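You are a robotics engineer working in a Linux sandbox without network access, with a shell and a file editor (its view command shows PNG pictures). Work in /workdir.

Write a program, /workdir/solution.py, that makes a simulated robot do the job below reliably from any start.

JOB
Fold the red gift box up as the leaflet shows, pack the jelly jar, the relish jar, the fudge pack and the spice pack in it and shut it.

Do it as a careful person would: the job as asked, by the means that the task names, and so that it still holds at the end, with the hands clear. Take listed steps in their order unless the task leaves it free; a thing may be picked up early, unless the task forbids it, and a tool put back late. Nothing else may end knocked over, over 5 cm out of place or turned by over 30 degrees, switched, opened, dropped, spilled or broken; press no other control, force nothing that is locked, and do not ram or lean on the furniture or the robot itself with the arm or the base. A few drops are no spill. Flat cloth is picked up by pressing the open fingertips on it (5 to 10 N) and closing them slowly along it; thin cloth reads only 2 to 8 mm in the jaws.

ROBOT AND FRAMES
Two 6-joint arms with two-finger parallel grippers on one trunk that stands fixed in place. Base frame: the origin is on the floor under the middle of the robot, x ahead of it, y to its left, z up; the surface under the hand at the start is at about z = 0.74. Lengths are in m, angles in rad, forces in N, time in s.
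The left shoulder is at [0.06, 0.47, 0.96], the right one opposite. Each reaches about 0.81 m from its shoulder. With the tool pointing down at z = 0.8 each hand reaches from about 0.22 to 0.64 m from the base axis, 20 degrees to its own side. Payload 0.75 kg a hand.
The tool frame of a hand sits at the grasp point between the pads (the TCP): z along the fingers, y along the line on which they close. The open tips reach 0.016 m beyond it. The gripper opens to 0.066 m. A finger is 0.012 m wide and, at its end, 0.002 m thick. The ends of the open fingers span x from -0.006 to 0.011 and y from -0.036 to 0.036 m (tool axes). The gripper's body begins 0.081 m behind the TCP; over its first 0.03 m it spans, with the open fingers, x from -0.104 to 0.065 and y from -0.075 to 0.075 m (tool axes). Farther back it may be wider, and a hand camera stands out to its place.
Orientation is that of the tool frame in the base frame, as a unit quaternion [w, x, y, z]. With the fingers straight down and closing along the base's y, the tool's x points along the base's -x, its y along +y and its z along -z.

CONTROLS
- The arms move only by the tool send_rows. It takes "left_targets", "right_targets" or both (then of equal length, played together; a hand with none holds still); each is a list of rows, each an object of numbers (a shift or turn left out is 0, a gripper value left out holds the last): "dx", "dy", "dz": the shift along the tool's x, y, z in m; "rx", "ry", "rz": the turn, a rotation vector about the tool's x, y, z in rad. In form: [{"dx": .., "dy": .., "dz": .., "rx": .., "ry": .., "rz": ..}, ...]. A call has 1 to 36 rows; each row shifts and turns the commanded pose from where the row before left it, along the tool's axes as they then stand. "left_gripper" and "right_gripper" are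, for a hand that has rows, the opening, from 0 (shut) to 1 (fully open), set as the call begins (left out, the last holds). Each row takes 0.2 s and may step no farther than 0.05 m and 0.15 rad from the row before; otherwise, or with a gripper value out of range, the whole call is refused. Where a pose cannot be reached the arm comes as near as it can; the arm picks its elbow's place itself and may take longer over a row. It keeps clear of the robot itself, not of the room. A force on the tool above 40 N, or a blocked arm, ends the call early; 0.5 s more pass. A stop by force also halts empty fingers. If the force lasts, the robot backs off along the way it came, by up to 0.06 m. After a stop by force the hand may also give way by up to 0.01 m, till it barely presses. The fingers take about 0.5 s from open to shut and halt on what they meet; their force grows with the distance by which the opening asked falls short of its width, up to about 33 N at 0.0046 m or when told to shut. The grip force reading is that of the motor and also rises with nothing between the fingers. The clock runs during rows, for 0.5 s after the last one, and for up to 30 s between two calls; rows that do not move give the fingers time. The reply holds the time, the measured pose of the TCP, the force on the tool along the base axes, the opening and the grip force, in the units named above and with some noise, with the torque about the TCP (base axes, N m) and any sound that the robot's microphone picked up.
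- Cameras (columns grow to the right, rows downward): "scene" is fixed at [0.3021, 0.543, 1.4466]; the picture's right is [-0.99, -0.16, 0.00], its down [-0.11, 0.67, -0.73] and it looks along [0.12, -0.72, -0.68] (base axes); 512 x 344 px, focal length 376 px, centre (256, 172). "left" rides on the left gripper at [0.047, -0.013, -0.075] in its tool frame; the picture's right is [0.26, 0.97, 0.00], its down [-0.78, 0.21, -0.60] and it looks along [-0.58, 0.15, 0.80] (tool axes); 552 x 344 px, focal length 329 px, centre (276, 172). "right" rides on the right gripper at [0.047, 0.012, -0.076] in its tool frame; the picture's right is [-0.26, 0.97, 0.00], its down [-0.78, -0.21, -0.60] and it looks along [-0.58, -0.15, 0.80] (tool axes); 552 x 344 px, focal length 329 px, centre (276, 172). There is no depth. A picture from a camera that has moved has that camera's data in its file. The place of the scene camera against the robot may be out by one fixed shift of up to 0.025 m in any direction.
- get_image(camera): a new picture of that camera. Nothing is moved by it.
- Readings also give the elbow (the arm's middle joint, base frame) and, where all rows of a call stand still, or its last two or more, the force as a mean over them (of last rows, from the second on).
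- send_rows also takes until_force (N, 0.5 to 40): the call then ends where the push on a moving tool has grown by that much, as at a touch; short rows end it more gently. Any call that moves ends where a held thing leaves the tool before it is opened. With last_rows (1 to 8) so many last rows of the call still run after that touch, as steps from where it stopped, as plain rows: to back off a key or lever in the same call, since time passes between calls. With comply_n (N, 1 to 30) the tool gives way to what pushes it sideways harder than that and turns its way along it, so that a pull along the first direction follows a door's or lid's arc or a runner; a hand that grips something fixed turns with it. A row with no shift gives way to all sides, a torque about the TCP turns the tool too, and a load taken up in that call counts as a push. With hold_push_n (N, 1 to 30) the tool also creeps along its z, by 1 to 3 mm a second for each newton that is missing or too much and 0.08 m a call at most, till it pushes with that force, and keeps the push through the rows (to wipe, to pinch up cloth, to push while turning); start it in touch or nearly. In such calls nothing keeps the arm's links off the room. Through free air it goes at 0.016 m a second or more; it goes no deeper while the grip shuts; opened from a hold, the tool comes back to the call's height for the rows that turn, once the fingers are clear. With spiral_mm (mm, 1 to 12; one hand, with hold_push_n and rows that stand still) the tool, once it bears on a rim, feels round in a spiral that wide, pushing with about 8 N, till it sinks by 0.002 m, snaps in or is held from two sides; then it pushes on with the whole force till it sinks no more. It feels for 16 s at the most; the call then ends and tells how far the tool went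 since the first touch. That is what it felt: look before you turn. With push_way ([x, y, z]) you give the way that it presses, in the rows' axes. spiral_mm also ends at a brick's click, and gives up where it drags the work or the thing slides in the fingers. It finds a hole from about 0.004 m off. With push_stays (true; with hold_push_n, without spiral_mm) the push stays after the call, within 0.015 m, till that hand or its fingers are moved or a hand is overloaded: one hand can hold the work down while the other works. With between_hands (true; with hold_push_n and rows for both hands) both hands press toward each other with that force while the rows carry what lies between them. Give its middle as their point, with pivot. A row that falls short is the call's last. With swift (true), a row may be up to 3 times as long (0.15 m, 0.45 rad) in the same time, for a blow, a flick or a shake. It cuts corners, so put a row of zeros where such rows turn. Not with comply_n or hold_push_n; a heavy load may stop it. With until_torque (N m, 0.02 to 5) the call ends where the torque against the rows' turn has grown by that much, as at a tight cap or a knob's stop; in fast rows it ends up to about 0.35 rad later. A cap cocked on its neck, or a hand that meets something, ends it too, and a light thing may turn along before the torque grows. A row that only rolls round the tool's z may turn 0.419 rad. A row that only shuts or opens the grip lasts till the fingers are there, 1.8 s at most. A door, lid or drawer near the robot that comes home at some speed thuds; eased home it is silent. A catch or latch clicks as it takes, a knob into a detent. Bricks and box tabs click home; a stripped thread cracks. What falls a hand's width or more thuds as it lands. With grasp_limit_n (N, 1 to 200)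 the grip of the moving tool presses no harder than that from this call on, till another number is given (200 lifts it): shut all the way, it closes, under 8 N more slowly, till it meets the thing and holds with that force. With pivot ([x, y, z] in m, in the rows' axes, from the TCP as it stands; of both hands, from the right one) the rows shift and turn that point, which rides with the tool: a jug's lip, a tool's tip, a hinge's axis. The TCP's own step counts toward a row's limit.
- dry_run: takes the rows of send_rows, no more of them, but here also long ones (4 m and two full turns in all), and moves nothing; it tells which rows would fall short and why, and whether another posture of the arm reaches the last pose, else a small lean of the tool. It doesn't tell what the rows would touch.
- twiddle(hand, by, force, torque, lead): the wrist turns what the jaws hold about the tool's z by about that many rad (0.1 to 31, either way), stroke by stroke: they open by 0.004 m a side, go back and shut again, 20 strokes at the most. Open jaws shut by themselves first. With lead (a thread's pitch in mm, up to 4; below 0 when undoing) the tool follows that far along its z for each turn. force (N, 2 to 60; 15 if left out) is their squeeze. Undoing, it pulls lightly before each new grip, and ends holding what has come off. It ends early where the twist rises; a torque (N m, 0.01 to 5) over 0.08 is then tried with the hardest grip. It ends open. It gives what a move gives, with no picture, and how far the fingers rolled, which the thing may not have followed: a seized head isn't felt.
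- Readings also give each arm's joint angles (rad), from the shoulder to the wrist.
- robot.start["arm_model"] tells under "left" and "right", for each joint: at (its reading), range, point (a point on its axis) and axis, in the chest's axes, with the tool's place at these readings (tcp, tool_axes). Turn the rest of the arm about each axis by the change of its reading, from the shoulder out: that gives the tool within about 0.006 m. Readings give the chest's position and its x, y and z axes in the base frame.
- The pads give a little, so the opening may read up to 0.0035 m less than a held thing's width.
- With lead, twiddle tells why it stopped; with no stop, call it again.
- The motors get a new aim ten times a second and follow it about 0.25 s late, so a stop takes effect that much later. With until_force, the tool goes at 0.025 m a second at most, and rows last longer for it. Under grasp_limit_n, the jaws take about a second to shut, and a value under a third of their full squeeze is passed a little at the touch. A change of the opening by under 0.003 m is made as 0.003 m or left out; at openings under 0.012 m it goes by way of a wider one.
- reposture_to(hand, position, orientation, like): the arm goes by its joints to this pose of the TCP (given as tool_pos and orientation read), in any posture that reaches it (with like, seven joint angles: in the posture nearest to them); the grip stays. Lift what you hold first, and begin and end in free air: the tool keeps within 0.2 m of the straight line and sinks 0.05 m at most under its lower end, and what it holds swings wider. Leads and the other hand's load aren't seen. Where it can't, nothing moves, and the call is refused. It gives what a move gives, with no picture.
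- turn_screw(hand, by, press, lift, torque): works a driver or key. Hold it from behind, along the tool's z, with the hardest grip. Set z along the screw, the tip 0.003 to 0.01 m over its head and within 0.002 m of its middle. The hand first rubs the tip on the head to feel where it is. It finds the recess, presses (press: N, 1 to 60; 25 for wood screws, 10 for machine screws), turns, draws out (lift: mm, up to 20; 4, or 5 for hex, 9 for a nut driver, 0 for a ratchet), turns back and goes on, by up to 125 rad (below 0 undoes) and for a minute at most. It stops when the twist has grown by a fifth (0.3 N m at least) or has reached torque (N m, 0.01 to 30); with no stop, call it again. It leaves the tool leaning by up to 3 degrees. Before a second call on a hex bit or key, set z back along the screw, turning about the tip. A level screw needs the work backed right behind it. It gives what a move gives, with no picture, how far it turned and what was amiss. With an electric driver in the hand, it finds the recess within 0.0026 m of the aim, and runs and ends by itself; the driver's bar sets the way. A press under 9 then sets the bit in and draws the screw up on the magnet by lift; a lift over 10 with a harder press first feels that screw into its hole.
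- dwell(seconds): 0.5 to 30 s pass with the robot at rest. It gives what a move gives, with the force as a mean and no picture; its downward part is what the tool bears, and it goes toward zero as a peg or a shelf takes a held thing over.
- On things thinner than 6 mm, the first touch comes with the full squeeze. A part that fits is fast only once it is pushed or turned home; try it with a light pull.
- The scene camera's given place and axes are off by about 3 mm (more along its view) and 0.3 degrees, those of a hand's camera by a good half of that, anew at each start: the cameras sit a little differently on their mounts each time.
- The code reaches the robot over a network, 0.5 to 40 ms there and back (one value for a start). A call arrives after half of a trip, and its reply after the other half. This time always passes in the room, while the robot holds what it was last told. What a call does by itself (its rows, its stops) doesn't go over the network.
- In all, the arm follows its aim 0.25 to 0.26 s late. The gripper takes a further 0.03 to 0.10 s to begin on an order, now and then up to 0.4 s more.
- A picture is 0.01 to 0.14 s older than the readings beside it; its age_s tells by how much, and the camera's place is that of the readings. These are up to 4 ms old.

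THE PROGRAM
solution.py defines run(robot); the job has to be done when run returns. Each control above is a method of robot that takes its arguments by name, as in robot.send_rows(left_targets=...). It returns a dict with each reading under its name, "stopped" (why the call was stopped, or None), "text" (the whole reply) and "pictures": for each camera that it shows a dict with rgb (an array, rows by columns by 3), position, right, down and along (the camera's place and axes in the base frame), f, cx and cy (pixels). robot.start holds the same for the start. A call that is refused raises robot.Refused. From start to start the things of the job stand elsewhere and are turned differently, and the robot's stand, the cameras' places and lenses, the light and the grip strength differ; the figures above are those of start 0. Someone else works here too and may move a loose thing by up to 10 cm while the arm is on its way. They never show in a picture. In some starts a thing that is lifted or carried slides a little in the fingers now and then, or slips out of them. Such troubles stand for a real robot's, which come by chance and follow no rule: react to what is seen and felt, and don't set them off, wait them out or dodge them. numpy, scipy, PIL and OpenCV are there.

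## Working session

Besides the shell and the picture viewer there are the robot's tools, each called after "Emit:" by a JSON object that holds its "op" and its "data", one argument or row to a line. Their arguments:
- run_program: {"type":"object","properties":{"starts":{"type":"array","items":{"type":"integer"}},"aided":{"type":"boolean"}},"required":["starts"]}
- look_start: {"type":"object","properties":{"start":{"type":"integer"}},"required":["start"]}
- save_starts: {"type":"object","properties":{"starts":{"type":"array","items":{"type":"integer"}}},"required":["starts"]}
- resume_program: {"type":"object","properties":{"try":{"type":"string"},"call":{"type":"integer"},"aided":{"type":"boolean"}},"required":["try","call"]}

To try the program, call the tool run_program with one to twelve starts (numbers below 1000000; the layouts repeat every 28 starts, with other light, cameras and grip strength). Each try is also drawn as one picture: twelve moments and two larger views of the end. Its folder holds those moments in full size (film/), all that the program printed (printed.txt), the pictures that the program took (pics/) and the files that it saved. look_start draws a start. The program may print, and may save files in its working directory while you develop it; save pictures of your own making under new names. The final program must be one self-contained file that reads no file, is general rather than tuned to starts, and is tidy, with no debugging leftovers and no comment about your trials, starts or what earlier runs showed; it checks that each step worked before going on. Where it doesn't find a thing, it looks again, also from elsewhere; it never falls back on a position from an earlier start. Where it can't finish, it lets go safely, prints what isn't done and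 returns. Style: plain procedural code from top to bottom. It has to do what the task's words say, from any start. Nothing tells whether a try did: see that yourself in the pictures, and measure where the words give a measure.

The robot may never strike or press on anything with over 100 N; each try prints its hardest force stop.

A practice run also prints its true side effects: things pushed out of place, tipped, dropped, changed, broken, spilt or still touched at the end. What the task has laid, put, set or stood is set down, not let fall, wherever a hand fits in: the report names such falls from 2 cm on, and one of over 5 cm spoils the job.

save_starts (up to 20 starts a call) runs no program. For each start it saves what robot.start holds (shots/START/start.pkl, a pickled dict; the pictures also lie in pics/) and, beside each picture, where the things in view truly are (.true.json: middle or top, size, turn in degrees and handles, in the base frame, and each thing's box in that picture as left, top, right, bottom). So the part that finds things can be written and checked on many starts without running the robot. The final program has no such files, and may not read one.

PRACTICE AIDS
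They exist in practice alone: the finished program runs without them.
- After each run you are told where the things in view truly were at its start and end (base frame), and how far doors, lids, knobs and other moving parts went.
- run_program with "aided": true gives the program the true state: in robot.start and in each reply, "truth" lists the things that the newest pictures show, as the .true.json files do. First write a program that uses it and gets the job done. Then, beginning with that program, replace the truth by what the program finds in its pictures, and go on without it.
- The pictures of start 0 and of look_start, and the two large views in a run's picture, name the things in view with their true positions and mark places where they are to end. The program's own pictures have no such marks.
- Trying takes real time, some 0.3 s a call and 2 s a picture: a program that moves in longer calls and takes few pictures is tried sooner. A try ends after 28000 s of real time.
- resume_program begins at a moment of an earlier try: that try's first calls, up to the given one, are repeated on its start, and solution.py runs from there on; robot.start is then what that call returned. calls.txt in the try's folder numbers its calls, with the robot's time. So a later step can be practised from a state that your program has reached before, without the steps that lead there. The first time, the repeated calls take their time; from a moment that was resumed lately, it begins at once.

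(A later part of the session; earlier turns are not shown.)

```bash
cd /workdir; ls; wc -l src/*.py solution.py; ls runs | tail -5
```

```text
dev
old
pics
runs
shots
solution.py
src
start0
v
   268 src/a_arm.py
   351 src/b_see.py
   179 src/c_find.py
   427 src/d_fold.py
   288 src/e_items.py
   137 src/f_lid.py
   108 src/z_dev.py
  1762 solution.py
  3520 total
041_start16
041_start3
041_start8
042_start3
043_start3
```

```bash
cd /workdir; cat src/a_arm.py src/b_see.py
```

```text
"""Folds the roll-end gift box, packs two jars and two packs in it and shuts it.

Box frame: the origin is under the middle of the floor, u points to the lid, v to the left, z up.
Moves for one hand are written with w, the distance toward that hand's own side, so they serve both.
"""
import re

import cv2
import numpy as np
from scipy.spatial import cKDTree
from scipy.spatial.transform import Rotation

HANDS = ('left', 'right')
SIDE = {'left': 1, 'right': -1}
OTHER = {'left': 'right', 'right': 'left'}
TABLE = 0.74
JOINTS = [0, 1, 3, 4, 5, 6]
FRICTION_LAG = np.array([2.8, 12, 0, 6, 2.8, 3, 3.3]) / 1000
STIFFNESS = np.array([70, 315, 300, 60, 115, 30])
FULL_GAP = 0.066
TIP = np.array([0.0038, 0, 0.016])
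DOWN = np.array([0, 0, -1.0])

arm = {'left': {}, 'right': {}}
sounds = []
box = {'origin': None, 'axes': None, 'angles': {}}


class Stuck(Exception):
    """A step could not be done."""


# ---------------------------------------------------------------- geometry

def turn(vector):
    return cv2.Rodrigues(np.asarray(vector, float))[0]


def turn_between(R0, R1):
    return Rotation.from_matrix(R0.T @ R1).as_rotvec()


def unit(vector):
    return np.asarray(vector, float) / np.linalg.norm(vector)


def axes_from(z, y):
    z = unit(z)
    y = unit(y - z * np.dot(y, z))
    return np.column_stack([np.cross(y, z), y, z])


def yawed(degrees):
    return turn([0, 0, np.radians(degrees)])


def sin(degrees):
    return np.sin(np.radians(degrees))


def cos(degrees):
    return np.cos(np.radians(degrees))


def lean(hand, ahead, inward, yaw=0):
    """Tool axes: pointing down and so many degrees ahead and inward, the hand's back yawed inward."""
    side = SIDE[hand]
    return axes_from([sin(ahead) / cos(ahead), -side * sin(inward) / cos(inward), -1], yawed(-side * yaw)[:, 1])


def at_tip(point, R, finger=0.0):
    """Tool pose that puts the fingertip lying `finger` along the tool's y at a point."""
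    return np.asarray(point, float) - R @ (TIP + [0, finger, 0]), R


def in_box(hand, point, R, finger=0.0):
    """Like at_tip, for (u, w, z) and axes in the box frame; finger > 0 is the one on the hand's own side."""
    side = SIDE[hand]
    return at_tip(box['origin'] + box['axes'] @ (np.array(point) * [1, side, 1]), box['axes'] @ R, side * finger)


# ---------------------------------------------------------------- arms

def forward(hand, q):
    """Tool position and axes, and a point and the direction of each joint's axis."""
    model = arm[hand]['model']
    R, shift, points, axes = np.eye(3), arm[hand]['chest'], [], []
    for j in JOINTS:
        axis, point = unit(model['axis'][j]), np.array(model['point'][j])
        points.append(R @ point + shift)
        axes.append(R @ axis)
        step = turn(axis * (q[j] - model['at'][j]))
        R, shift = R @ step, shift + R @ (point - step @ point)
    return R @ model['tcp'] + shift, R @ arm[hand]['tool_axes'], np.array(points), np.array(axes)


def inverse(hand, pose, q):
    """Joint angles near q for a tool pose, and the distance by which they miss it."""
    q = np.array(q, float)
    low, high = np.array(arm[hand]['model']['range']).T
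    for _ in range(60):
        p, R, points, axes = forward(hand, q)
        miss = np.r_[pose[0] - p, 0.2 * R @ turn_between(R, pose[1])]
        if np.linalg.norm(miss) < 2e-5:
            break
        J = np.hstack([np.cross(axes, p - points), 0.2 * axes]).T
        step = J.T @ np.linalg.solve(J @ J.T + 1e-5 * np.eye(6), miss)
        q[JOINTS] += step * min(1, 0.3 / np.abs(step).max())
        q = np.clip(q, low + 0.03 * (high > low), high - 0.03 * (high > low))
    return q, np.linalg.norm(miss)


def posture(hand, pose):
    """Joint angles for a pose with the elbow up and the wrist bent down; None if there are none."""
    for roll in (0.0, 1.8, -1.8):
        q, miss = inverse(hand, pose, [0.7, 0.4, 0, 1.3, 0, 1.2, roll])
        if miss < 0.001 and q[5] > 0 and abs(q[4]) < 2.3:
            return q
    return None


def read_pose(hand):
    reading = arm[hand]['reading']
    return np.array(reading['tool_pos']), Rotation.from_quat(np.roll(reading['orientation'], -1)).as_matrix()


def true_pose(hand):
    """The read pose, corrected by the joint offsets found with the hand's camera."""
    q = np.array(arm[hand]['reading']['joint angles'])
    p, R = forward(hand, q + arm[hand]['offsets'])[:2]
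    return read_pose(hand)[0] + p - forward(hand, q)[0], R


def tip_in_box(hand, finger=0.0):
    p, R = true_pose(hand)
    side = SIDE[hand]
    return box['axes'].T @ (p + R @ (TIP + [0, side * finger, 0]) - box['origin']) * [1, side, 1]


def gap(hand):
    return arm[hand]['reading']['finger_gap']


def take_readings(reply):
    sounds.extend(['click'] * reply.get('text', '').count('click'))
    for hand in HANDS:
        for name in ('tool_pos', 'orientation', 'joint angles', 'finger_gap', 'wrist_force'):
            if f'{hand}_{name}' in reply:
                arm[hand]['reading'][name] = reply[f'{hand}_{name}']


def anchor(hand):
    """Takes the hand's next rows from where it is read to be; for a hand that touches nothing."""
    state = arm[hand]
    q = inverse(hand, read_pose(hand), state['reading']['joint angles'])[0]
    state.update(q=q + state['offsets'], aim=q + state['offsets'], push=np.zeros(3),
                 command=forward(hand, q + FRICTION_LAG * state['way'])[:2])


def restart_from_reading(hand):
    arm[hand].update(way=np.zeros(7), goal=true_pose(hand))
    anchor(hand)


def set_up(robot):
    for hand in HANDS:
        model = robot.start['arm_model'][hand]
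        arm[hand].update(model=model, chest=np.array(robot.start['chest position']), reading={}, offsets=np.zeros(7),
                         tool_axes=Rotation.from_matrix(np.array(model['tool_axes']).T).as_matrix(), mount=np.zeros(6))
    take_readings(robot.start)
    for hand in HANDS:
        restart_from_reading(hand)


def line(start, end, step=0.035):
    rotation = turn_between(start[1], end[1])
    count = int(np.ceil(max(np.linalg.norm(end[0] - start[0]) / step, np.linalg.norm(rotation) / 0.12, 1)))
    return [(start[0] + (end[0] - start[0]) * s, start[1] @ turn(rotation * s)) for s in np.arange(1, count + 1) / count]


def through(hand, poses, step=0.035, start=None):
    """Rows of poses along straight lines through the given ones."""
    rows = [start or arm[hand]['goal']]
    for pose in poses:
        rows += line(rows[-1], pose, step)
    return rows[1:]


def swing(hand, pose, start=None):
    """Rows of poses along a straight line, the wrist turning the way that its joints allow."""
    start = start or arm[hand]['goal']
    q0, q1 = inverse(hand, start, arm[hand]['q'])[0], posture(hand, pose)
    if q1 is None:
        raise Stuck(f'the {hand} hand cannot reach {np.round(pose[0], 2)}')
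    shares = np.linspace(0, 1, 61)
    fine = [(start[0] + (pose[0] - start[0]) * s, forward(hand, q0 + (q1 - q0) * s)[1]) for s in shares]
    cost = np.cumsum([0] + [max(np.linalg.norm(b[0] - a[0]) / 0.04, np.linalg.norm(turn_between(a[1], b[1])) / 0.12, 1e-6)
                            for a, b in zip(fine, fine[1:])])
    marks = np.interp(np.linspace(0, cost[-1], int(np.ceil(cost[-1])) + 1)[1:-1], cost, shares)
    return [(start[0] + (pose[0] - start[0]) * s, forward(hand, q0 + (q1 - q0) * s)[1]) for s in marks] + [pose]


def rows_for(hand, poses, pushes):
    """Rows for true poses: the joint offsets are taken out, and the joints' friction and give under the push are led."""
    state, rows = arm[hand], []
    for pose, push in zip(poses, pushes):
        q = inverse(hand, pose, state['q'])[0]
        points, axes = forward(hand, q)[2:]
        aim = q.copy()
        aim[JOINTS] += np.cross(axes, pose[0] + pose[1] @ TIP - points) @ push / STIFFNESS
        state['way'] = np.clip(state['way'] + (aim - state['aim']) / 0.0015, -1, 1)
        p0, R0 = state['command']
        p, R = forward(hand, aim - state['offsets'] + FRICTION_LAG * state['way'])[:2]
        shift, rotation = R0.T @ (p - p0), turn_between(R0, R)
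        share = min(1, 0.0495 / (np.linalg.norm(shift) + 1e-9), 0.149 / (np.linalg.norm(rotation) + 1e-9))
        rows.append(dict(zip(('dx', 'dy', 'dz', 'rx', 'ry', 'rz'), (share * np.r_[shift, rotation]).tolist())))
        state.update(q=q, aim=aim, goal=pose, push=push, command=(p0 + R0 @ shift * share, R0 @ turn(rotation * share)))
    return rows


def drive(robot, paths, gaps=None, pushes=None, carrying=False, **options):
    """Plays rows of poses for one hand or both, with the given finger gaps. True unless it was stopped.
    A hand's push is the force that it is to exert: one for each row, or one that it takes up over the first three."""
    count = max(len(poses) for poses in paths.values())
    forces = {}
    for hand in paths:
        push, held = np.array((pushes or {}).get(hand, (0, 0, 0)), float), arm[hand]['push']
        forces[hand] = list(push) if push.ndim == 2 else [held + (push - held) * share for share in np.linspace(0, 1, min(count, 3) + 1)[1:]]
    first, stops = 0, 0
    while first < count:
        call, part = dict(options), slice(first, min(count, first + 36))
        for hand, poses in paths.items():
            call[hand + '_targets'] = rows_for(hand, (poses + poses[-1:] * count)[part], (forces[hand] + forces[hand][-1:] * count)[part])
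            if gaps and hand in gaps:
                call[hand + '_gripper'] = float(np.clip(gaps[hand] / FULL_GAP, 0, 1))
        reply = robot.send_rows(**call)
        take_readings(reply)
        if reply['stopped'] or 'reach' in reply['text']:
            for hand in paths:
                restart_from_reading(hand)
        card_slid_off = re.search(r'row (\d+).*left the tool', reply['stopped'] or '')
        if card_slid_off and not carrying and stops < 3:
            first, stops = first + int(card_slid_off[1]) - 1, stops + 1
        elif reply['stopped']:
            return False
        else:
            first = part.stop
    return True


def move(robot, hand, poses, opening=None, step=0.035, push=(0, 0, 0), **options):
    return drive(robot, {hand: through(hand, poses, step)}, None if opening is None else {hand: opening}, {hand: push}, **options)


def shifted(pose, shift):
    return pose[0] + shift, pose[1]


def raised(pose, height):
    return shifted(pose, [0, 0, height])


def wait(robot, seconds):
    take_readings(robot.dwell(seconds=seconds))


def drawn_back(pose, distance):
    return shifted(pose, -distance * pose[1][:, 2])

# ---------------------------------------------------------------- the box's shape

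CARD = 0.003


def mirrored(points, along, across):
    return [(along * u, across * v) for u, v in points]


def both_sides(half):
    return half + mirrored(half, 1, -1)[::-1]


def blank_panels():
    """name: (parent, a point of the hinge, the way the flat panel runs from it, outline), in mm on the flat blank."""
    panels = {
        'floor': (None, (0, 0), (1, 0), both_sides([(-64, 98.3), (64, 98.3)])),
        'front': ('floor', (-64, 0), (-1, 0), both_sides([(-120, 3), (-123, 8), (-129, 10), (-129, 95), (-64, 95)])),
        'back': ('floor', (64, 0), (1, 0), both_sides([(64, 95), (129, 95)])),
        'lid': ('back', (129, 0), (1, 0), both_sides([(129, 87), (253.6, 87)])),
        'tuck': ('lid', (253.6, 0), (1, 0), both_sides([(253.6, 82.5), (298, 82.5), (306, 80), (312, 74), (314.5, 65)])),
    }
    ear = [(67, 95), (67, 151), (71, 154.5), (110, 154.5), (125, 129), (127.5, 95)]
    wing = [(132, 87), (135, 100), (143, 113), (155, 125), (185, 142), (227.5, 142), (246.5, 87)]
    for hand, side in SIDE.items():
        for name, parent, hinge, along, points in (
                (' front ear', 'front', 95, -1, ear),
                (' back ear', 'back', 95, 1, ear),
                (' outer', 'floor', 98.3, 1, [(-65, 98.3), (-65, 163.2), (65, 163.2), (65, 98.3)]),
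                (' top', hand + ' outer', 163.2, 1, [(-61, 163.2), (-61, 170), (61, 170), (61, 163.2)]),
                (' inner', hand + ' top', 170, 1, [(-61, 170), (-58.5, 233.5), (58.5, 233.5), (61, 170)]),
                (' wing', 'lid', 87, 1, wing)):
            panels[hand + name] = (parent, (0, side * hinge), (0, side), mirrored(points, along, side))
    return panels


def edge_samples(outline):
    """Points every 3 mm round a panel, each followed by the edge's direction."""
    samples = []
    for a, b in zip(outline, np.roll(outline, -1, 0)):
        count = max(1, int(np.linalg.norm(b - a) / 0.003))
        samples += [[*(a + (b - a) * (k + 0.5) / count), 0, *unit(b - a), 0] for k in range(count)]
    return np.array(samples)


PANELS = blank_panels()
OUTLINES = {name: np.array(panel[3]) / 1000 for name, panel in PANELS.items()}
EDGES = {name: edge_samples(outline) for name, outline in OUTLINES.items()}
CREASES = list(PANELS)[1:]


def hangs_on(name, crease):
    return name is not None and (name == crease or hangs_on(PANELS[name][0], crease))


def placements(origin, axes, angles):
    """For each panel: the turn and shift that take it from the flat blank to its place, and its hinge's point and axis."""
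    placed = {'floor': (axes, origin, None, None)}
    for name, (parent, hinge, way, _) in PANELS.items():
        if parent:
            R, shift = placed[parent][:2]
            point, axis = np.array([hinge[0] / 1000, hinge[1] / 1000, CARD / 2]), np.array([way[1], -way[0], 0.0])
            fold = turn(axis * np.radians(angles.get(name, 0.0)))
            placed[name] = (R @ fold, shift + R @ (point - fold @ point), R @ point + shift, R @ axis)
    return placed


def face(name, placed, z=CARD / 2):
    return np.c_[OUTLINES[name], np.full(len(OUTLINES[name]), z)] @ placed[name][0].T + placed[name][1]


def box_panels(**angles):
    return placements(box['origin'], box['axes'], {**box['angles'], **angles})


# ---------------------------------------------------------------- pictures

FINGER = np.array([[-1, 0, 16], [8.6, 0, 16], [-1, 1, 16], [8.6, 1, 16], [-17, 18, -24], [18, 18, -24], [-27, 6, -50], [23, 6, -44],
                   [-27, 26, -50], [23, 25, -44], [-30, 7, -60], [28, 7, -56], [-30, 27, -60], [28, 27, -56]]) / 1000
PALE = 0.16
wood = {}
scene_error = np.zeros(6)


def project(view, points):
    local = (points - view['place']) @ view['axes']
    return local[..., :2] / np.maximum(local[..., 2:], 1e-3) * view['f'] + view['centre']


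def sample(image, pixels):
    flat = pixels.astype(np.float32).reshape(len(pixels), -1, 2)
    return cv2.remap(image, flat[..., 0], flat[..., 1], cv2.INTER_LINEAR).reshape(pixels.shape[:-1] + image.shape[2:])


def grid(middle, span, cell):
    """A level square of points round a middle, x along the rows and y along the columns."""
    steps = np.arange(-round(span / cell), round(span / cell) + 1) * cell
    return middle + np.stack([*np.meshgrid(steps, steps, indexing='ij'), np.zeros((len(steps),) * 2)], -1)


def disc(size):
    return cv2.getStructuringElement(cv2.MORPH_ELLIPSE, (size, size))


def plain_view(picture):
    rgb = cv2.GaussianBlur(picture['rgb'].astype(np.float32), (0, 0), 0.8)
    axes = Rotation.from_matrix(np.column_stack([picture['right'], picture['down'], picture['along']])).as_matrix()
    return dict(rgb=rgb, place=np.array(picture['position']), axes=axes, f=picture['f'], centre=np.array([picture['cx'], picture['cy']]) - 0.5,
                red=(rgb[..., 0] - 2 * rgb[..., 1] + rgb[..., 2]) / (rgb.sum(2) + 30))


def learn_wood(robot):
    """The table's colour in each camera, against which the other colours are judged."""
    for camera, picture in robot.start['pictures'].items():
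        view = plain_view(picture)
        pixels = project(view, grid([0.5, 0, TABLE], 0.3, 0.005))
        rgb = sample(view['rgb'], pixels)
        wood[camera] = np.median(rgb[(rgb[..., 0] > 1.5 * rgb[..., 2]) & (rgb[..., 0] > 50) & (sample(view['red'], pixels) < 0.15)], 0)


def nudge(view, error):
    view.update(place=view['place'] + error[:3], axes=turn(error[3:]) @ view['axes'])


def take_view(robot, camera):
    """A picture with its camera's place, how red and how pale each pixel is, and where the robot hides the view."""
    view = plain_view(robot.get_image(camera=camera)['pictures'][camera])
    colour = view['rgb'] / wood[camera]
    view.update(camera=camera, tint=np.log((colour[..., 1] + 0.05) / (colour[..., 0] + 0.05)))
    dark = (view['rgb'].max(2) < 45) & (view['red'] < 0.15) & (view['red'] > -0.08)
    if camera in HANDS:
        p, R = read_pose(camera)
        fingers = np.zeros(dark.shape, np.uint8)
        for side in (1, -1):
            pixels = project(view, ((FINGER + [0, gap(camera) / 2, 0]) * [1, side, 1]) @ R.T + p)
            cv2.fillConvexPoly(fingers, cv2.convexHull(np.int32(pixels)), 1)
        hidden = cv2.dilate(cv2.morphologyEx(np.uint8(dark), cv2.MORPH_OPEN, disc(7)), disc(7)) | cv2.dilate(fingers, disc(25))
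        q = np.array(arm[camera]['reading']['joint angles'])
        p, R = forward(camera, q)[:2]
        view.update(q=q, on_tool=(R.T @ (view['place'] - p), R.T @ view['axes']))
        place_camera(view)
    else:
        grey = (view['tint'] > PALE) & (view['red'] > -0.07) & (colour[..., 0] < 1.25)
        hidden = cv2.dilate(cv2.morphologyEx(np.uint8(dark | grey), cv2.MORPH_OPEN, disc(5)), disc(7))
        nudge(view, scene_error)
    view['clear'] = np.float32(1 - hidden)
    return view


def place_camera(view):
    """Sets a hand camera's true place; gives how it shifts and turns with the joint offsets and the mount."""
    state = arm[view['camera']]
    p, R, points, axes = forward(view['camera'], view['q'] + state['offsets'])
    view['place'] = p + R @ (view['on_tool'][0] + state['mount'][:3])
    view['axes'] = R @ turn(state['mount'][3:]) @ view['on_tool'][1]
    return np.hstack([np.hstack([np.cross(axes, view['place'] - points), axes]).T, np.kron(np.eye(2), R)])


def shown(view, image, points):
    """What an image of the view holds at these points; zero where they are hidden or out of the picture."""
    return sample(np.float32(image) * view['clear'], project(view, points)) * ((points - view['place']) @ view['axes'][:, 2] > 0.02)


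# ---------------------------------------------------------------- finding the box

def paint(mask, view, polygon):
    local, kept = (polygon - view['place']) @ view['axes'], []
    for a, b in zip(local, np.roll(local, -1, 0)):
        if a[2] > 0.01:
            kept.append(a)
        if (a[2] > 0.01) != (b[2] > 0.01):
            kept.append(a + (b - a) * (0.01 - a[2]) / (b[2] - a[2]))
    if len(kept) > 2:
        kept = np.array(kept)
        cv2.fillPoly(mask, [np.int32(np.round(8 * (kept[:, :2] / kept[:, 2:] * view['f'] + view['centre'])))], 1, shift=3)


def facing(view, name, placed):
    """Which face of a panel is turned to the camera. The faces are red, the cut edges are not."""
    R, shift = placed[name][:2]
    return CARD * ((view['place'] - shift) @ R[:, 2] > CARD / 2)


def silhouette(view, placed):
    mask = np.zeros(view['red'].shape, np.uint8)
    for name in PANELS:
        paint(mask, view, face(name, placed, facing(view, name, placed)))
    return cv2.morphologyEx(mask, cv2.MORPH_CLOSE, np.ones((3, 3))).astype(np.float32)


def telling(view, placed):
    """The clear part of a view, less the panels seen edge-on, whose cut edge hides where the red ends."""
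    mask = view['clear'].copy()
    for name in PANELS:
        corners = face(name, placed)
        ray = corners.mean(0) - view['place']
        if abs(ray @ placed[name][0][:, 2]) * 0.065 * view['f'] < 3.5 * (ray @ ray) and ((corners - view['place']) @ view['axes'][:, 2] > 0.02).all():
            cv2.polylines(mask, [np.int32(np.round(project(view, corners)))], True, 0, 3)
    return mask


def red_votes(view):
    return np.clip((view['red'] - 0.18) / 0.06, -1, 1)


def rim(view, placed):
    """The points of the box's edges that bound it in a view: place, pixel, outward normal and panel."""
    mask = silhouette(view, placed)
    points = np.vstack([(EDGES[name][:, :3] + [0, 0, facing(view, name, placed)]) @ placed[name][0].T + placed[name][1] for name in PANELS])
    ways = np.vstack([EDGES[name][:, 3:] @ placed[name][0].T for name in PANELS])
    panels = np.repeat(list(PANELS), [len(EDGES[name]) for name in PANELS])
    pixels = project(view, points)
    along = project(view, points + 1e-3 * ways) - pixels
    normals = along[:, ::-1] * [1, -1] / (np.linalg.norm(along, axis=1, keepdims=True) + 1e-9)
    step = sample(mask, pixels + 1.5 * normals) - sample(mask, pixels - 1.5 * normals)
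    normals[step > 0] *= -1
    keep = (np.abs(step) > 0.6) & (sample(mask, pixels + 4 * normals) < 0.3) & ((points - view['place']) @ view['axes'][:, 2] > 0.03)
    keep &= ((pixels > 3) & (pixels < np.array(mask.shape[::-1]) - 4)).all(1) & (sample(telling(view, placed), pixels) > 0.9)
    return points[keep], pixels[keep], normals[keep], panels[keep]


def seek_edges(view, pixels, normals, reach):
    """How far along each normal the red ends, and whether it does within reach."""
    steps = np.arange(-reach - 3, reach + 3.1)
    probes = pixels[:, None] + steps[None, :, None] * normals[:, None]
    red, unseen = sample(view['red'], probes), sample(view['clear'], probes) < 0.9
    fall = (red[:, :-4] + red[:, 1:-3] - red[:, 3:-1] - red[:, 4:]) / 2
    fall[unseen[:, :-4] | unseen[:, 4:]] = 0
    steps = steps[2:-2]
    best = np.argmax((fall * (1 - 0.5 * (steps / reach) ** 2))[:, 1:-1], 1) + 1
    before, peak, after = (fall[np.arange(len(pixels)), best + k] for k in (-1, 0, 1))
    fraction = np.clip(0.5 * (before - after) / np.minimum(before - 2 * peak + after, -1e-6), -1, 1)
    return steps[best] + fraction, (peak > 0.08) & (before > 0) & (after > 0)


def rim_errors(view, placed, reach):
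    """For the rim's points whose edge is found: the error in pixels, the panel, and how the error answers
    to a shift and a turn about the base's origin. Last, for all the rim's points, whether they lie on their edge."""
    points, pixels, normals, panels = rim(view, placed)
    if len(points) < 5:
        return np.zeros(0), panels[:0], np.zeros((0, 6)), []
    errors, found = seek_edges(view, pixels, normals, reach)
    local = (points - view['place']) @ view['axes']
    gradient = (np.c_[normals, -(normals * local[:, :2]).sum(1) / local[:, 2]] * view['f'] / local[:, 2:]) @ view['axes'].T
    return errors[found], panels[found], np.c_[gradient, np.cross(points, gradient)][found], list(found & (np.abs(errors) < 2))


def motions_about(point):
    """Shifts along and turns about the base's axes through a point, as shifts and turns about the base's origin."""
    return np.block([[np.eye(3), np.cross(point, np.eye(3)).T], [np.zeros((3, 3)), np.eye(3)]])


def robust_step(J, errors, reach, state, spread):
    """Gauss-Newton step with outliers weighted down; the state is held to zero with the given spread."""
    prior, step = np.diag(1 / np.square(spread)), np.zeros(len(state))
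    for round_ in range(6):
        scale = max(reach / 6, 1) * (2 if round_ < 2 else 1)
        weights = 1 / (1 + ((errors - J @ step) / scale) ** 2) ** 2 / max(reach / 5, 1) ** 2 / 16
        step = np.linalg.solve(J.T @ (weights[:, None] * J) + prior, J.T @ (weights * errors) - prior @ state)
    return step


def shift_box(step):
    box.update(origin=box['origin'] + [*step[:2], 0], axes=turn([0, 0, step[2]]) @ box['axes'])


def rough_box(views, yaws):
    """Places the box, as it is folded, where the views show the most red; it is tried at these yaws from the present one."""
    table, best = grid(box['origin'], 0.7, 0.005), (-np.inf,)
    votes = [shown(view, red_votes(view), table) for view in views]
    for yaw in yaws:
        placed = placements(box['origin'], yawed(yaw) @ box['axes'], box['angles'])
        scores = 0
        for view, vote in zip(views, votes):
            pattern = np.zeros((161, 161), np.float32)
            for name in PANELS:
                rays = face(name, placed) - view['place']
                shadow = view['place'] + rays * (TABLE - view['place'][2]) / np.minimum(rays[:, 2:], -0.02)
                cv2.fillPoly(pattern, [np.int32(np.round((shadow - box['origin'])[:, 1::-1] / 0.005 + 80))], 1)
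            scores = scores + cv2.matchTemplate(vote, pattern, cv2.TM_CCORR)
        i, j = np.unravel_index(scores.argmax(), scores.shape)
        if scores[i, j] > best[0]:
            best = (scores[i, j], table[i + 80, j + 80], yawed(yaw) @ box['axes'])
    box['origin'], box['axes'] = best[1:]


def rough_crease(views, name):
    """Sets a crease to the angle at which the box best covers the red; where the views can't tell, it stays as expected."""
    def covered(angle):
        placed = box_panels(**{name: angle})
        area = sum((silhouette(view, placed) * red_votes(view) * view['clear']).sum() * (np.linalg.norm(view['place'] - box['origin']) / view['f']) ** 2
                   for view in views)
        return area - 4e-6 * abs(angle - box['angles'][name])
    box['angles'][name] = max(np.arange(0, 110, 6.0), key=covered)


def fit_box(views, doubtful=(), slack=(0.015, 0.06), camera_slack=None):
    """Fits the box's place, its creases and a small error of each camera to its rim in the views.
    Gives the share of the rim that lies where it should, and the last camera's error."""
    spread = [slack[0], slack[0], slack[1]] + [0.3 if name in doubtful else 0.04 for name in CREASES]
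    first = len(spread)
    for view in views:
        spread += np.repeat(camera_slack or ((0.002, 0.008) if view['camera'] in HANDS else (0.0005, 0.0003)), 3).tolist()
    state = np.zeros(len(spread))
    for width in (0.024, 0.016, 0.01, 0.006, 0.004, 0.003):
        placed, rows, errors, hits = box_panels(), [], [], []
        for k, view in enumerate(views):
            reach = int(np.clip(width * view['f'] / np.linalg.norm(view['place'] - box['origin']), 3, 40))
            error, panels, answers, on_edge = rim_errors(view, placed, reach)
            J = np.zeros((len(error), len(state)))
            J[:, :3] = answers @ motions_about(box['origin'])[:, [0, 1, 5]]
            for i, name in enumerate(CREASES):
                moved = np.isin(panels, [other for other in PANELS if hangs_on(other, name)])
                J[moved, 3 + i] = answers[moved] @ motions_about(placed[name][2])[:, 3:] @ placed[name][3]
            J[:, first + 6 * k:first + 6 * k + 6] = -answers @ motions_about(view['place'])
            rows.append(J / max(reach / 5, 1))
            errors.append(error / max(reach / 5, 1))
            hits += on_edge
        step = robust_step(np.vstack(rows), np.concatenate(errors), 5, state, spread)
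        state += step
        shift_box(step)
        box['angles'] = {name: box['angles'][name] + np.degrees(step[3 + i]) for i, name in enumerate(CREASES)}
        for k, view in enumerate(views):
            nudge(view, step[first + 6 * k:first + 6 * k + 6])
    return sum(hits) / (len(hits) + 20), state[-6:]


def fit_arms(views, reaches):
    """Fits the flat blank's place, both arms' joint offsets and the cameras' mounts to the views.
    Gives the share of the blank's rim that lies where it should."""
    spread = np.array([0.05, 0.05, 0.2] + 2 * ([0.012, 0.008, 0.012, 0.04, 0.04, 0.04] + [0.0012] * 3 + [0.003] * 3))
    columns = {'left': slice(3, 15), 'right': slice(15, 27)}
    for reach in reaches:
        placed, rows, errors, hits = box_panels(), [], [], []
        for view in views:
            motion = place_camera(view)
            error, _, answers, on_edge = rim_errors(view, placed, reach)
            J = np.zeros((len(error), 27))
            J[:, :3] = answers @ motions_about(box['origin'])[:, [0, 1, 5]]
            J[:, columns[view['camera']]] = -answers @ motions_about(view['place']) @ motion
            rows.append(J)
            errors.append(error)
            hits += on_edge
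        state = np.concatenate([np.zeros(3)] + [np.r_[arm[hand]['offsets'][JOINTS], arm[hand]['mount']] for hand in HANDS])
        step = robust_step(np.vstack(rows), np.concatenate(errors), reach, state, spread)
        shift_box(step)
        for hand in HANDS:
            arm[hand]['offsets'][JOINTS] += step[columns[hand]][:6]
            arm[hand]['mount'] += step[columns[hand]][6:]
    return sum(hits) / (len(hits) + 20)
```

```bash
cd /workdir; cat src/c_find.py src/z_dev.py
```

```text
# ---------------------------------------------------------------- finding the jars and packs

SIZES = {'jelly jar': (0.043, 0.043, 0.04), 'relish jar': (0.043, 0.043, 0.04),
         'fudge pack': (0.06, 0.036, 0.02), 'spice pack': (0.055, 0.036, 0.02)}
items = {}
table = {}


def outside(name, points, yaw):
    """How far points, given from a thing's middle, lie outside its footprint; below zero inside it."""
    if 'jar' in name:
        return np.linalg.norm(points[..., :2], axis=-1) - SIZES[name][0] / 2
    return (np.abs(points @ yawed(yaw))[..., :2] - np.array(SIZES[name][:2]) / 2).max(-1)


def colour_votes(views, name, points, cell):
    """From -1 to 1 at level points: whether the views show a small patch of the thing's colour there."""
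    votes, weights, lettering = 0, 1e-6, disc(int(0.008 / cell) | 1)
    for view in views:
        green, pale = (cv2.morphologyEx(shown(view, colour, points), cv2.MORPH_CLOSE, lettering)
                       for colour in ((view['tint'] > 2 * PALE) & (view['red'] < -0.095), view['tint'] > PALE))
        patches = green if name == 'spice pack' else pale * (1 - cv2.dilate(green, lettering))
        _, labels, stats, _ = cv2.connectedComponentsWithStats(np.uint8(patches > 0.3))
        bulky = (stats[:, cv2.CC_STAT_AREA] * cell ** 2 > 0.008)[labels] & (labels > 0)
        weight = ~bulky * (view['place'][2] - points[..., 2]) ** 2 / np.linalg.norm(points - view['place'], axis=-1) ** 3
        seen = np.maximum(shown(view, np.ones_like(view['red']), points), patches)
        votes, weights = votes + weight * (2 * patches - seen), weights + weight * seen
    return np.float32(votes / np.maximum(weights, 0.3))


def shape_pattern(name, yaw, cell, eye):
    """Above zero on the thing's top and below zero round it. Its sides, as seen from an eye, are left out."""
    points = grid(np.zeros(3), 0.055, cell)
    inside = np.clip((-outside(name, points, yaw) - 0.002 * ('jar' in name)) / 0.008, 0, 1)
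    beyond = np.min([outside(name, points + (points - eye) * depth / eye[2], yaw) for depth in np.linspace(0, 0.02, 3)], 0)
    around = np.clip(beyond / 0.008, 0, 1) * (beyond < 0.014)
    return np.float32(inside / inside.sum() - around / around.sum()) / 2


def locate(views, name, around, span):
    """Place and yaw of a thing whose foot is level with a point and within a span of it; None if the views don't show it."""
    close = len(views) == 1
    cell, level = 0.001 if close else 0.003, np.array([0, 0, SIZES[name][2] if close or 'jar' in name else 0.013])
    points = grid(around + level, span + 0.055, cell)
    votes = colour_votes(views, name, points, cell)
    yaws = [0] if 'jar' in name else range(0, 180, 3)
    patterns = [shape_pattern(name, yaw, cell, views[0]['place'] - around - level if close else -DOWN) for yaw in yaws]
    scores = np.array([cv2.filter2D(votes, -1, pattern) for pattern in patterns])
    in_sight = np.array([cv2.filter2D(np.abs(votes), -1, np.abs(pattern)) for pattern in patterns])
    allowed = (scores > 0.55) & (np.abs(points - around)[..., :2].max(-1) < span) & (points[..., 0] > 0.25) & (points[..., 0] < 0.76)
    for other in items:
        if other != name:
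            allowed &= outside(other, points - items[other]['place'], items[other]['yaw']) > 0.008
    k, i, j = np.unravel_index(np.where(allowed, scores - 0.8 * close * in_sight, -1).argmax(), scores.shape)
    DEV['score'] = scores[k, i, j] if allowed.any() else scores.max()  #dev
    return dict(place=points[i, j] - level, yaw=yaws[k]) if allowed.any() else None


def yellowness(views, place):
    """How yellow the side of a jar is in the view that shows it best: the relish is yellow, the jelly dark red."""
    side, most = place + [0, 0, 0.006] + 0.021 * np.array([yawed(a)[0] for a in range(0, 360, 10)]), 0
    for view in views:
        colour = view['rgb'] / wood[view['camera']] + 0.05
        most = max(most, np.percentile(shown(view, np.log(colour[..., 1] / colour[..., 2]), side), 90))
    return most


def find_items(views):
    """Finds the four things on the table. True if the views show them all."""
    items.clear()
    for name in reversed(SIZES):
        found = locate(views, name, np.array([0.48, 0, TABLE]), 0.55)
        if not found:
            return False
        items[name] = found
    items['jelly jar'], items['relish jar'] = sorted((items['jelly jar'], items['relish jar']), key=lambda jar: yellowness(views, jar['place']))
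    return True


def map_table(views):
    """Finds how far the table reaches to each side, and the foot of the leaflet at its back."""
    points = grid(np.array([0.5, 0, TABLE]), 0.6, 0.005)
    x, y = points[:, 0, 0], points[0, :, 1]
    bare, seen, steps, pairs = 0, 1e-6, 0, 1e-6
    for view in views:
        clear = shown(view, np.ones_like(view['red']), points) > 0.99
        bare, seen = bare + shown(view, view['tint'] < PALE, points), seen + clear
        if view['camera'] in HANDS:
            colour = np.log(cv2.blur(sample(view['rgb'], project(view, points)), (1, 9)) + 5)
            usable = cv2.erode(np.uint8(clear & (shown(view, view['red'], points) < 0.15)), np.ones((9, 5)))
            steps, pairs = steps + np.abs(np.roll(colour, 2, 1) - np.roll(colour, -2, 1)).max(2) * usable, pairs + usable
    near = np.min([outside(name, points - item['place'], item['yaw']) for name, item in items.items()], 0)
    known = (pairs > 0.5) & (near > 0.015) & (points[..., 0] > 0.3) & (points[..., 0] < 0.72)
    edge = np.array([np.percentile(column[rows], 35) if rows.sum() > 8 else 1 for column, rows in zip((steps / pairs).T, known.T)])
    DEV['edge'] = y, edge  #dev
    for hand, side in SIDE.items():
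        used = max([0.235] + [side * item['place'][1] for item in items.values()])
        table[hand] = used, min([0.5] + list(side * y[(side * y > used + 0.025) & (edge > 0.15)]))
    taken = (bare < 0.25 * seen) & (seen > 0.5) & (near > 0.015) & (points[..., 0] > 0.55) & (y > -table['right'][1]) & (y < table['left'][1])
    taken = cv2.morphologyEx(np.uint8(taken), cv2.MORPH_OPEN, np.ones((2, 3)))
    feet = np.array([[x[column.argmax()], across, TABLE] for column, across in zip(taken.T, y) if column.any()] + [[1.1, 0, TABLE]])
    table['leaflet'] = np.vstack([feet + [0.25 * height, 0, height] for height in np.arange(0, 0.25, 0.015)])


# ---------------------------------------------------------------- looking

SURVEY = [(0.33, 0.19, 1.00, -20, 0, 10), (0.27, 0.26, 0.96, -25, 30, 10), (0.41, 0.20, 0.91, 10, 35, -10), (0.36, 0.12, 0.88, 30, 15, 10),
          (0.47, 0.13, 0.90, 15, 0, 135), (0.29, 0.22, 0.94, 25, -10, 130), (0.37, 0.30, 0.97, 15, -5, 5)]
LOOKOUTS = [(0.30, 0.27, 0.92, 5, 5, 45), (0.33, 0.30, 1.00, 5, 10, 25), (0.40, 0.32, 0.97, 20, -5, 5), (0.29, 0.30, 0.98, -20, 10, 30)]


def lookout(hand, x, w, z, *angles):
    return np.array([x, SIDE[hand] * w, z]), lean(hand, *angles)


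def rest_pose(hand):
    return lookout(hand, *LOOKOUTS[0])


def views_from(robot, places, hands=HANDS):
    views = []
    for place in places:
        travel(robot, {hand: lookout(hand, *place) for hand in hands}, dict.fromkeys(hands, FULL_GAP), 0.14)
        views += [take_view(robot, hand) for hand in hands]
    return views


def survey(robot):
    """Finds the blank and, with it as a target, where the hands and the cameras truly are; then all the rest."""
    learn_wood(robot)
    views = views_from(robot, SURVEY)
    for more in (LOOKOUTS, None):
        box.update(origin=np.array([0.3, 0, TABLE]), axes=np.eye(3), angles=dict.fromkeys(CREASES, 0))
        rough_box(views[:4], range(-60, 61, 2))
        fit_arms(views[:4], (40, 40, 25, 12))
        if fit_arms(views, (40, 25, 12, 8, 5, 4, 3)) > 0.55:
            break
        if not more:
            raise Stuck('the flat box is not to be found')
        views = views_from(robot, SURVEY[:2] + more + SURVEY[2:])
    for hand in HANDS:
        anchor(hand)
        arm[hand]['goal'] = true_pose(hand)
    scene, blank = take_view(robot, 'scene'), dict(box)
    scene_error[:] = fit_box([scene], slack=(1e-5, 1e-5), camera_slack=(0.015, 0.005))[1]
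    box.update(blank)
    if not find_items(views + [scene]) and not find_items(views_from(robot, LOOKOUTS) + [take_view(robot, 'scene')]):
        raise Stuck('not all four things are to be found')
    map_table(views + [scene])


def measure(views, doubtful):
    """Fits the box to the views, the doubtful creases at any angle. Gives the share of its rim that fits."""
    share = fit_box(views)[0]
    for name in doubtful:
        rough_crease(views, name)
    return fit_box(views, doubtful)[0] if doubtful else share


def look(robot, hands, *doubtful):
    """Follows the box with the scene camera and those of the given hands. Gives the creases' angles."""
    measure([take_view(robot, camera) for camera in ('scene', *hands)], doubtful)
    return box['angles']


def find_box(robot, *doubtful):
    """Finds the box, wherever it has got to, with both hands out of the way. Gives the creases' angles."""
    expected = dict(box, angles=dict(box['angles']))
    for place in LOOKOUTS:
        views = views_from(robot, [place]) + [take_view(robot, 'scene')]
        for afresh in (False, True):
            box.update(expected, angles=dict(expected['angles']))
            if afresh:
                rough_box(views, range(-42, 43, 3))
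            if measure([dict(view) for view in views], doubtful) > 0.55:
                return box['angles']
    raise Stuck('the box is not to be found in the shape that it should have')

# ================= development wrapper
import pickle, base64, time, copy, traceback, collections
np.set_printoptions(precision=4, suppress=True, linewidth=200)
TRUTH, DEV = {}, dict(calls=0, clock=0, seen=[], log=[], moves=[], marks={}, text=[], skip=None, bias=(np.zeros(3), np.eye(3)), fix=False)
SHORT = {'red gift box': 'floor', 'front wall': 'front', 'back wall': 'back', 'tuck flap': 'tuck'}
def short(n):
    n = n.replace('red gift box ', ''); n = SHORT.get(n, n)
    return n.replace('outer wall', 'outer').replace('inner wall', 'inner').replace('wall top', 'top').replace('lid wing', 'wing')
def abbr(n): return ''.join(w[0] for w in n.split()) if ' ' in n else n
def out(*a): DEV['text'].append(' '.join(map(str, a)))
def note(r):
    t = r.get('truth') or []
    if isinstance(t, dict): t = t['things']
    for x in t: TRUTH[short(x['name'])] = x
    DEV['seen'] = [short(x['name']) for x in t]
    DEV['clock'] = r.get('clock', DEV['clock'])
def mind(): return copy.deepcopy(dict(arm=arm, box=box, items=items, table=table, wood=wood, scene_error=scene_error, truth=TRUTH, bias=DEV['bias'], calls=DEV['calls']))
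def recall(m):
    for k in ('arm', 'box', 'items', 'table', 'wood'): globals()[k].clear(); globals()[k].update(copy.deepcopy(m[k]))
    scene_error[:] = m['scene_error']; DEV.update(calls=m['calls'], bias=m['bias']); TRUTH.update(m['truth'])
class Spy:
    def __init__(self, robot):
        self.robot = robot; self.start = robot.start; self.Refused = robot.Refused; note(robot.start)
    def __getattr__(self, name):
        def call(**k):
            r = getattr(self.robot, name)(**k); DEV['calls'] += 1; note(r)
            if name == 'get_image':
                DEV['log'].append(dict(mind(), n=DEV['calls'], cam=k['camera'], pic=r['pictures'][k['camera']], seen=list(DEV['seen']), by=[f.name for f in traceback.extract_stack()[-7:-1]]))
            else:
                DEV['moves'].append(dict(n=DEV['calls'], r={a: b for a, b in r.items() if a not in ('pictures', 'truth', 'text')}, cmd={h: copy.deepcopy(arm[h]['command']) for h in HANDS}, goal={h: copy.deepcopy(arm[h]['goal']) for h in HANDS}, way={h: arm[h]['way'].copy() for h in HANDS}, off={h: arm[h]['offsets'].copy() for h in HANDS}))
                extra = [l for l in r['text'].split('\n') if not l.startswith(('left_', 'right_', 'chest', 'clock', 'left joints', 'right joints', 'stops so far'))]
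                if extra and name != 'dwell': out('   ! call', DEV['calls'], [f.name for f in traceback.extract_stack()[-5:-2]], str(extra)[:200])
            return r
        return call
def state():
    b = TRUTH.get('floor')
    if not b: return '~ ' + ' '.join('%s=%.0f' % (abbr(n), a) for n, a in box['angles'].items() if abs(a) > 2)
    s = ' '.join('%s=%.0f%s' % (abbr(n), TRUTH[n]['now'], '' if n in DEV['seen'] else '?') for n in PANELS if n in TRUTH and abs(TRUTH[n].get('now', 0)) > 1.5 and not (abs(TRUTH[n]['now'] - 90) < 2.6 and n.split()[-1] in ('ear', 'outer', 'front', 'back')) and not (n.split()[-1] in ('top', 'inner') and box['angles'].get('left outer', 0) > 85))
    return s + ' | %.0f %.0f %.0f y%.0f t%s%s' % (*np.array(b['centre']) * 1000, b['yaw'] + 90, b['tilt'], '' if 'floor' in DEV['seen'] else '?')
def say(label, hand=None, finger=0.0):
    if not DEV['skip']: out('%d %.0fs' % (DEV['calls'], DEV['clock']), label, *([np.round(tip_in_box(hand, finger) * 1000, 1), 'g%.1f' % (gap(hand) * 1000), np.round(arm[hand]['reading']['wrist_force'])] if hand else []), state())
def truth_box():
    b = TRUTH['floor']; yaw = (b['yaw'] + 180) % 180 - 90
    return np.array([*b['centre'][:2], TABLE]), yawed(yaw)
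def box_error():
    o, B = truth_box(); d, t = DEV['bias']
    return np.r_[(box['origin'] - o - d)[:2] * 1000, np.degrees(turn_between(t @ B, box['axes'])[2])]
def cheat():
    o, B = truth_box(); d, turned = DEV['bias']
    box.update(origin=o + d, axes=turned @ B); box['angles'].update({n: TRUTH[n].get('now', 0) for n in CREASES if n in TRUTH})
def mark(name):
    if DEV['skip']:
        if name == DEV['skip']:
            DEV['skip'] = None; start = DEV['start']
            recall(min(pickle.loads(base64.b64decode(RESUME)), key=lambda m: sum(np.abs(np.array(m['arm'][h]['reading']['joint angles']) - start[h + '_joint angles']).sum() for h in HANDS if h + '_joint angles' in start)))
        return
    DEV['marks'][name] = mind(); say('== ' + name)
def moving(f): pass
def snap(robot, *cams):
    for c in cams:
        if DEV.get('snaps', True): robot.get_image(camera=c)
def skippable(name):
    f = globals()[name]
    globals()[name] = lambda *a, **k: collections.defaultdict(lambda: 90) if DEV['skip'] else f(*a, **k)
def watched(name):
    f = globals()[name]
    def g(robot, *a):
        doubtful = [x for x in a if isinstance(x, str) and x in CREASES]
        try: return f(robot, *a)
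        finally:
            if 'floor' in TRUTH:
                e = box_error(); d = {n: box['angles'].get(n, 0) - TRUTH[n].get('now', 0) for n in CREASES if n in TRUTH}
                bad = np.abs(e[:2]).max() > 4 or abs(e[2]) > 2.5 or any(abs(d.get(n, 0)) > 12 for n in doubtful)
                out('   %s %d %s share %.2f err' % ('BAD' if bad else 'see', DEV['calls'], name, DEV.get('share', 0)), np.round(e, 1), ' '.join('%s%s%+.0f' % ('*' * (n in doubtful), abbr(n), x) for n, x in d.items() if abs(x) > 6 or n in doubtful))
                if bad and DEV['fix']: cheat()
            else: out('   see %d %s share %.2f' % (DEV['calls'], name, DEV.get('share', 0)), np.round(box['origin'][:2] * 1000), '%.1f' % box_yaw(), ' '.join('%s=%.0f' % (abbr(n), box['angles'][n]) for n in doubtful))
    globals()[name] = g
def item_error(name, it):
    t = TRUTH[name]
    return np.round(np.r_[(it['place'] - DEV['bias'][0] - t['centre'])[:2] * 1000, 0 if 'jar' in name else (it['yaw'] - t['yaw'] + 90) % 180 - 90], 1)
_measure, _survey, _see_item, _run = measure, survey, see_item, run
def measure(*a):
    DEV['share'] = _measure(*a); return DEV['share']
def survey(robot):
    t = time.process_time(); _survey(robot)
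    if 'floor' in TRUTH:
        o, B = truth_box(); DEV['bias'] = box['origin'] - o, box['axes'] @ B.T
        out('bias', np.round(DEV['bias'][0] * 1000, 1), np.degrees(turn_between(B, box['axes'])[2]).round(2), 'cpu %.1f' % (time.process_time() - t), 'items', *[item_error(n, items[n]) for n in SIZES])
    out('table', np.round(table['left'], 3), np.round(table['right'], 3), 'leaflet', np.round(table['leaflet'][table['leaflet'][:, 0].argmin()], 3), 'scene', np.round(scene_error * 1000, 1))
    for h in HANDS: out('   ', np.round(arm[h]['offsets'][JOINTS] * 1000), np.round(arm[h]['mount'] * 1000, 1))
def see_item(robot, hand, name, *a):
    r = _see_item(robot, hand, name, *a)
    out('   item %d %s %.2f' % (DEV['calls'], name, DEV['score']), r and (item_error(name, r) if name in TRUTH else np.round(r['place'], 3)), *([np.round(np.array(TRUTH[name]['centre']) * 1000), TRUTH[name].get('tilt')] if name in TRUTH else []))
    return r
for _n in ('look', 'find_box'): watched(_n)
for _n in 'set_up survey clear_table find_box square_up fold_back_wall fold_front_wall fold_ears let_go raise_side go_home look hold_back roll_side pack hold_tuck fold_wing hold_wall crease_tuck'.split(): skippable(_n)
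def run(robot):
    robot = Spy(robot); DEV.update(skip=FROM, start=robot.start)
    try:
        _run(robot)
    except Exception:
        out(traceback.format_exc()); print(traceback.format_exc()[-400:])
    finally:
        say('END')
        pickle.dump(DEV['marks'], open('marks.pkl', 'wb')); pickle.dump(DEV['moves'], open('moves.pkl', 'wb')); pickle.dump(robot.start, open('start.pkl', 'wb'))
        for l in DEV['log']: l['pic'] = dict(l['pic'], rgb=cv2.imencode('.png', l['pic']['rgb'])[1])
        pickle.dump(DEV['log'], open('log.pkl', 'wb')); open('dev.txt', 'w').write('\n'.join(DEV['text']) + '\n')
```

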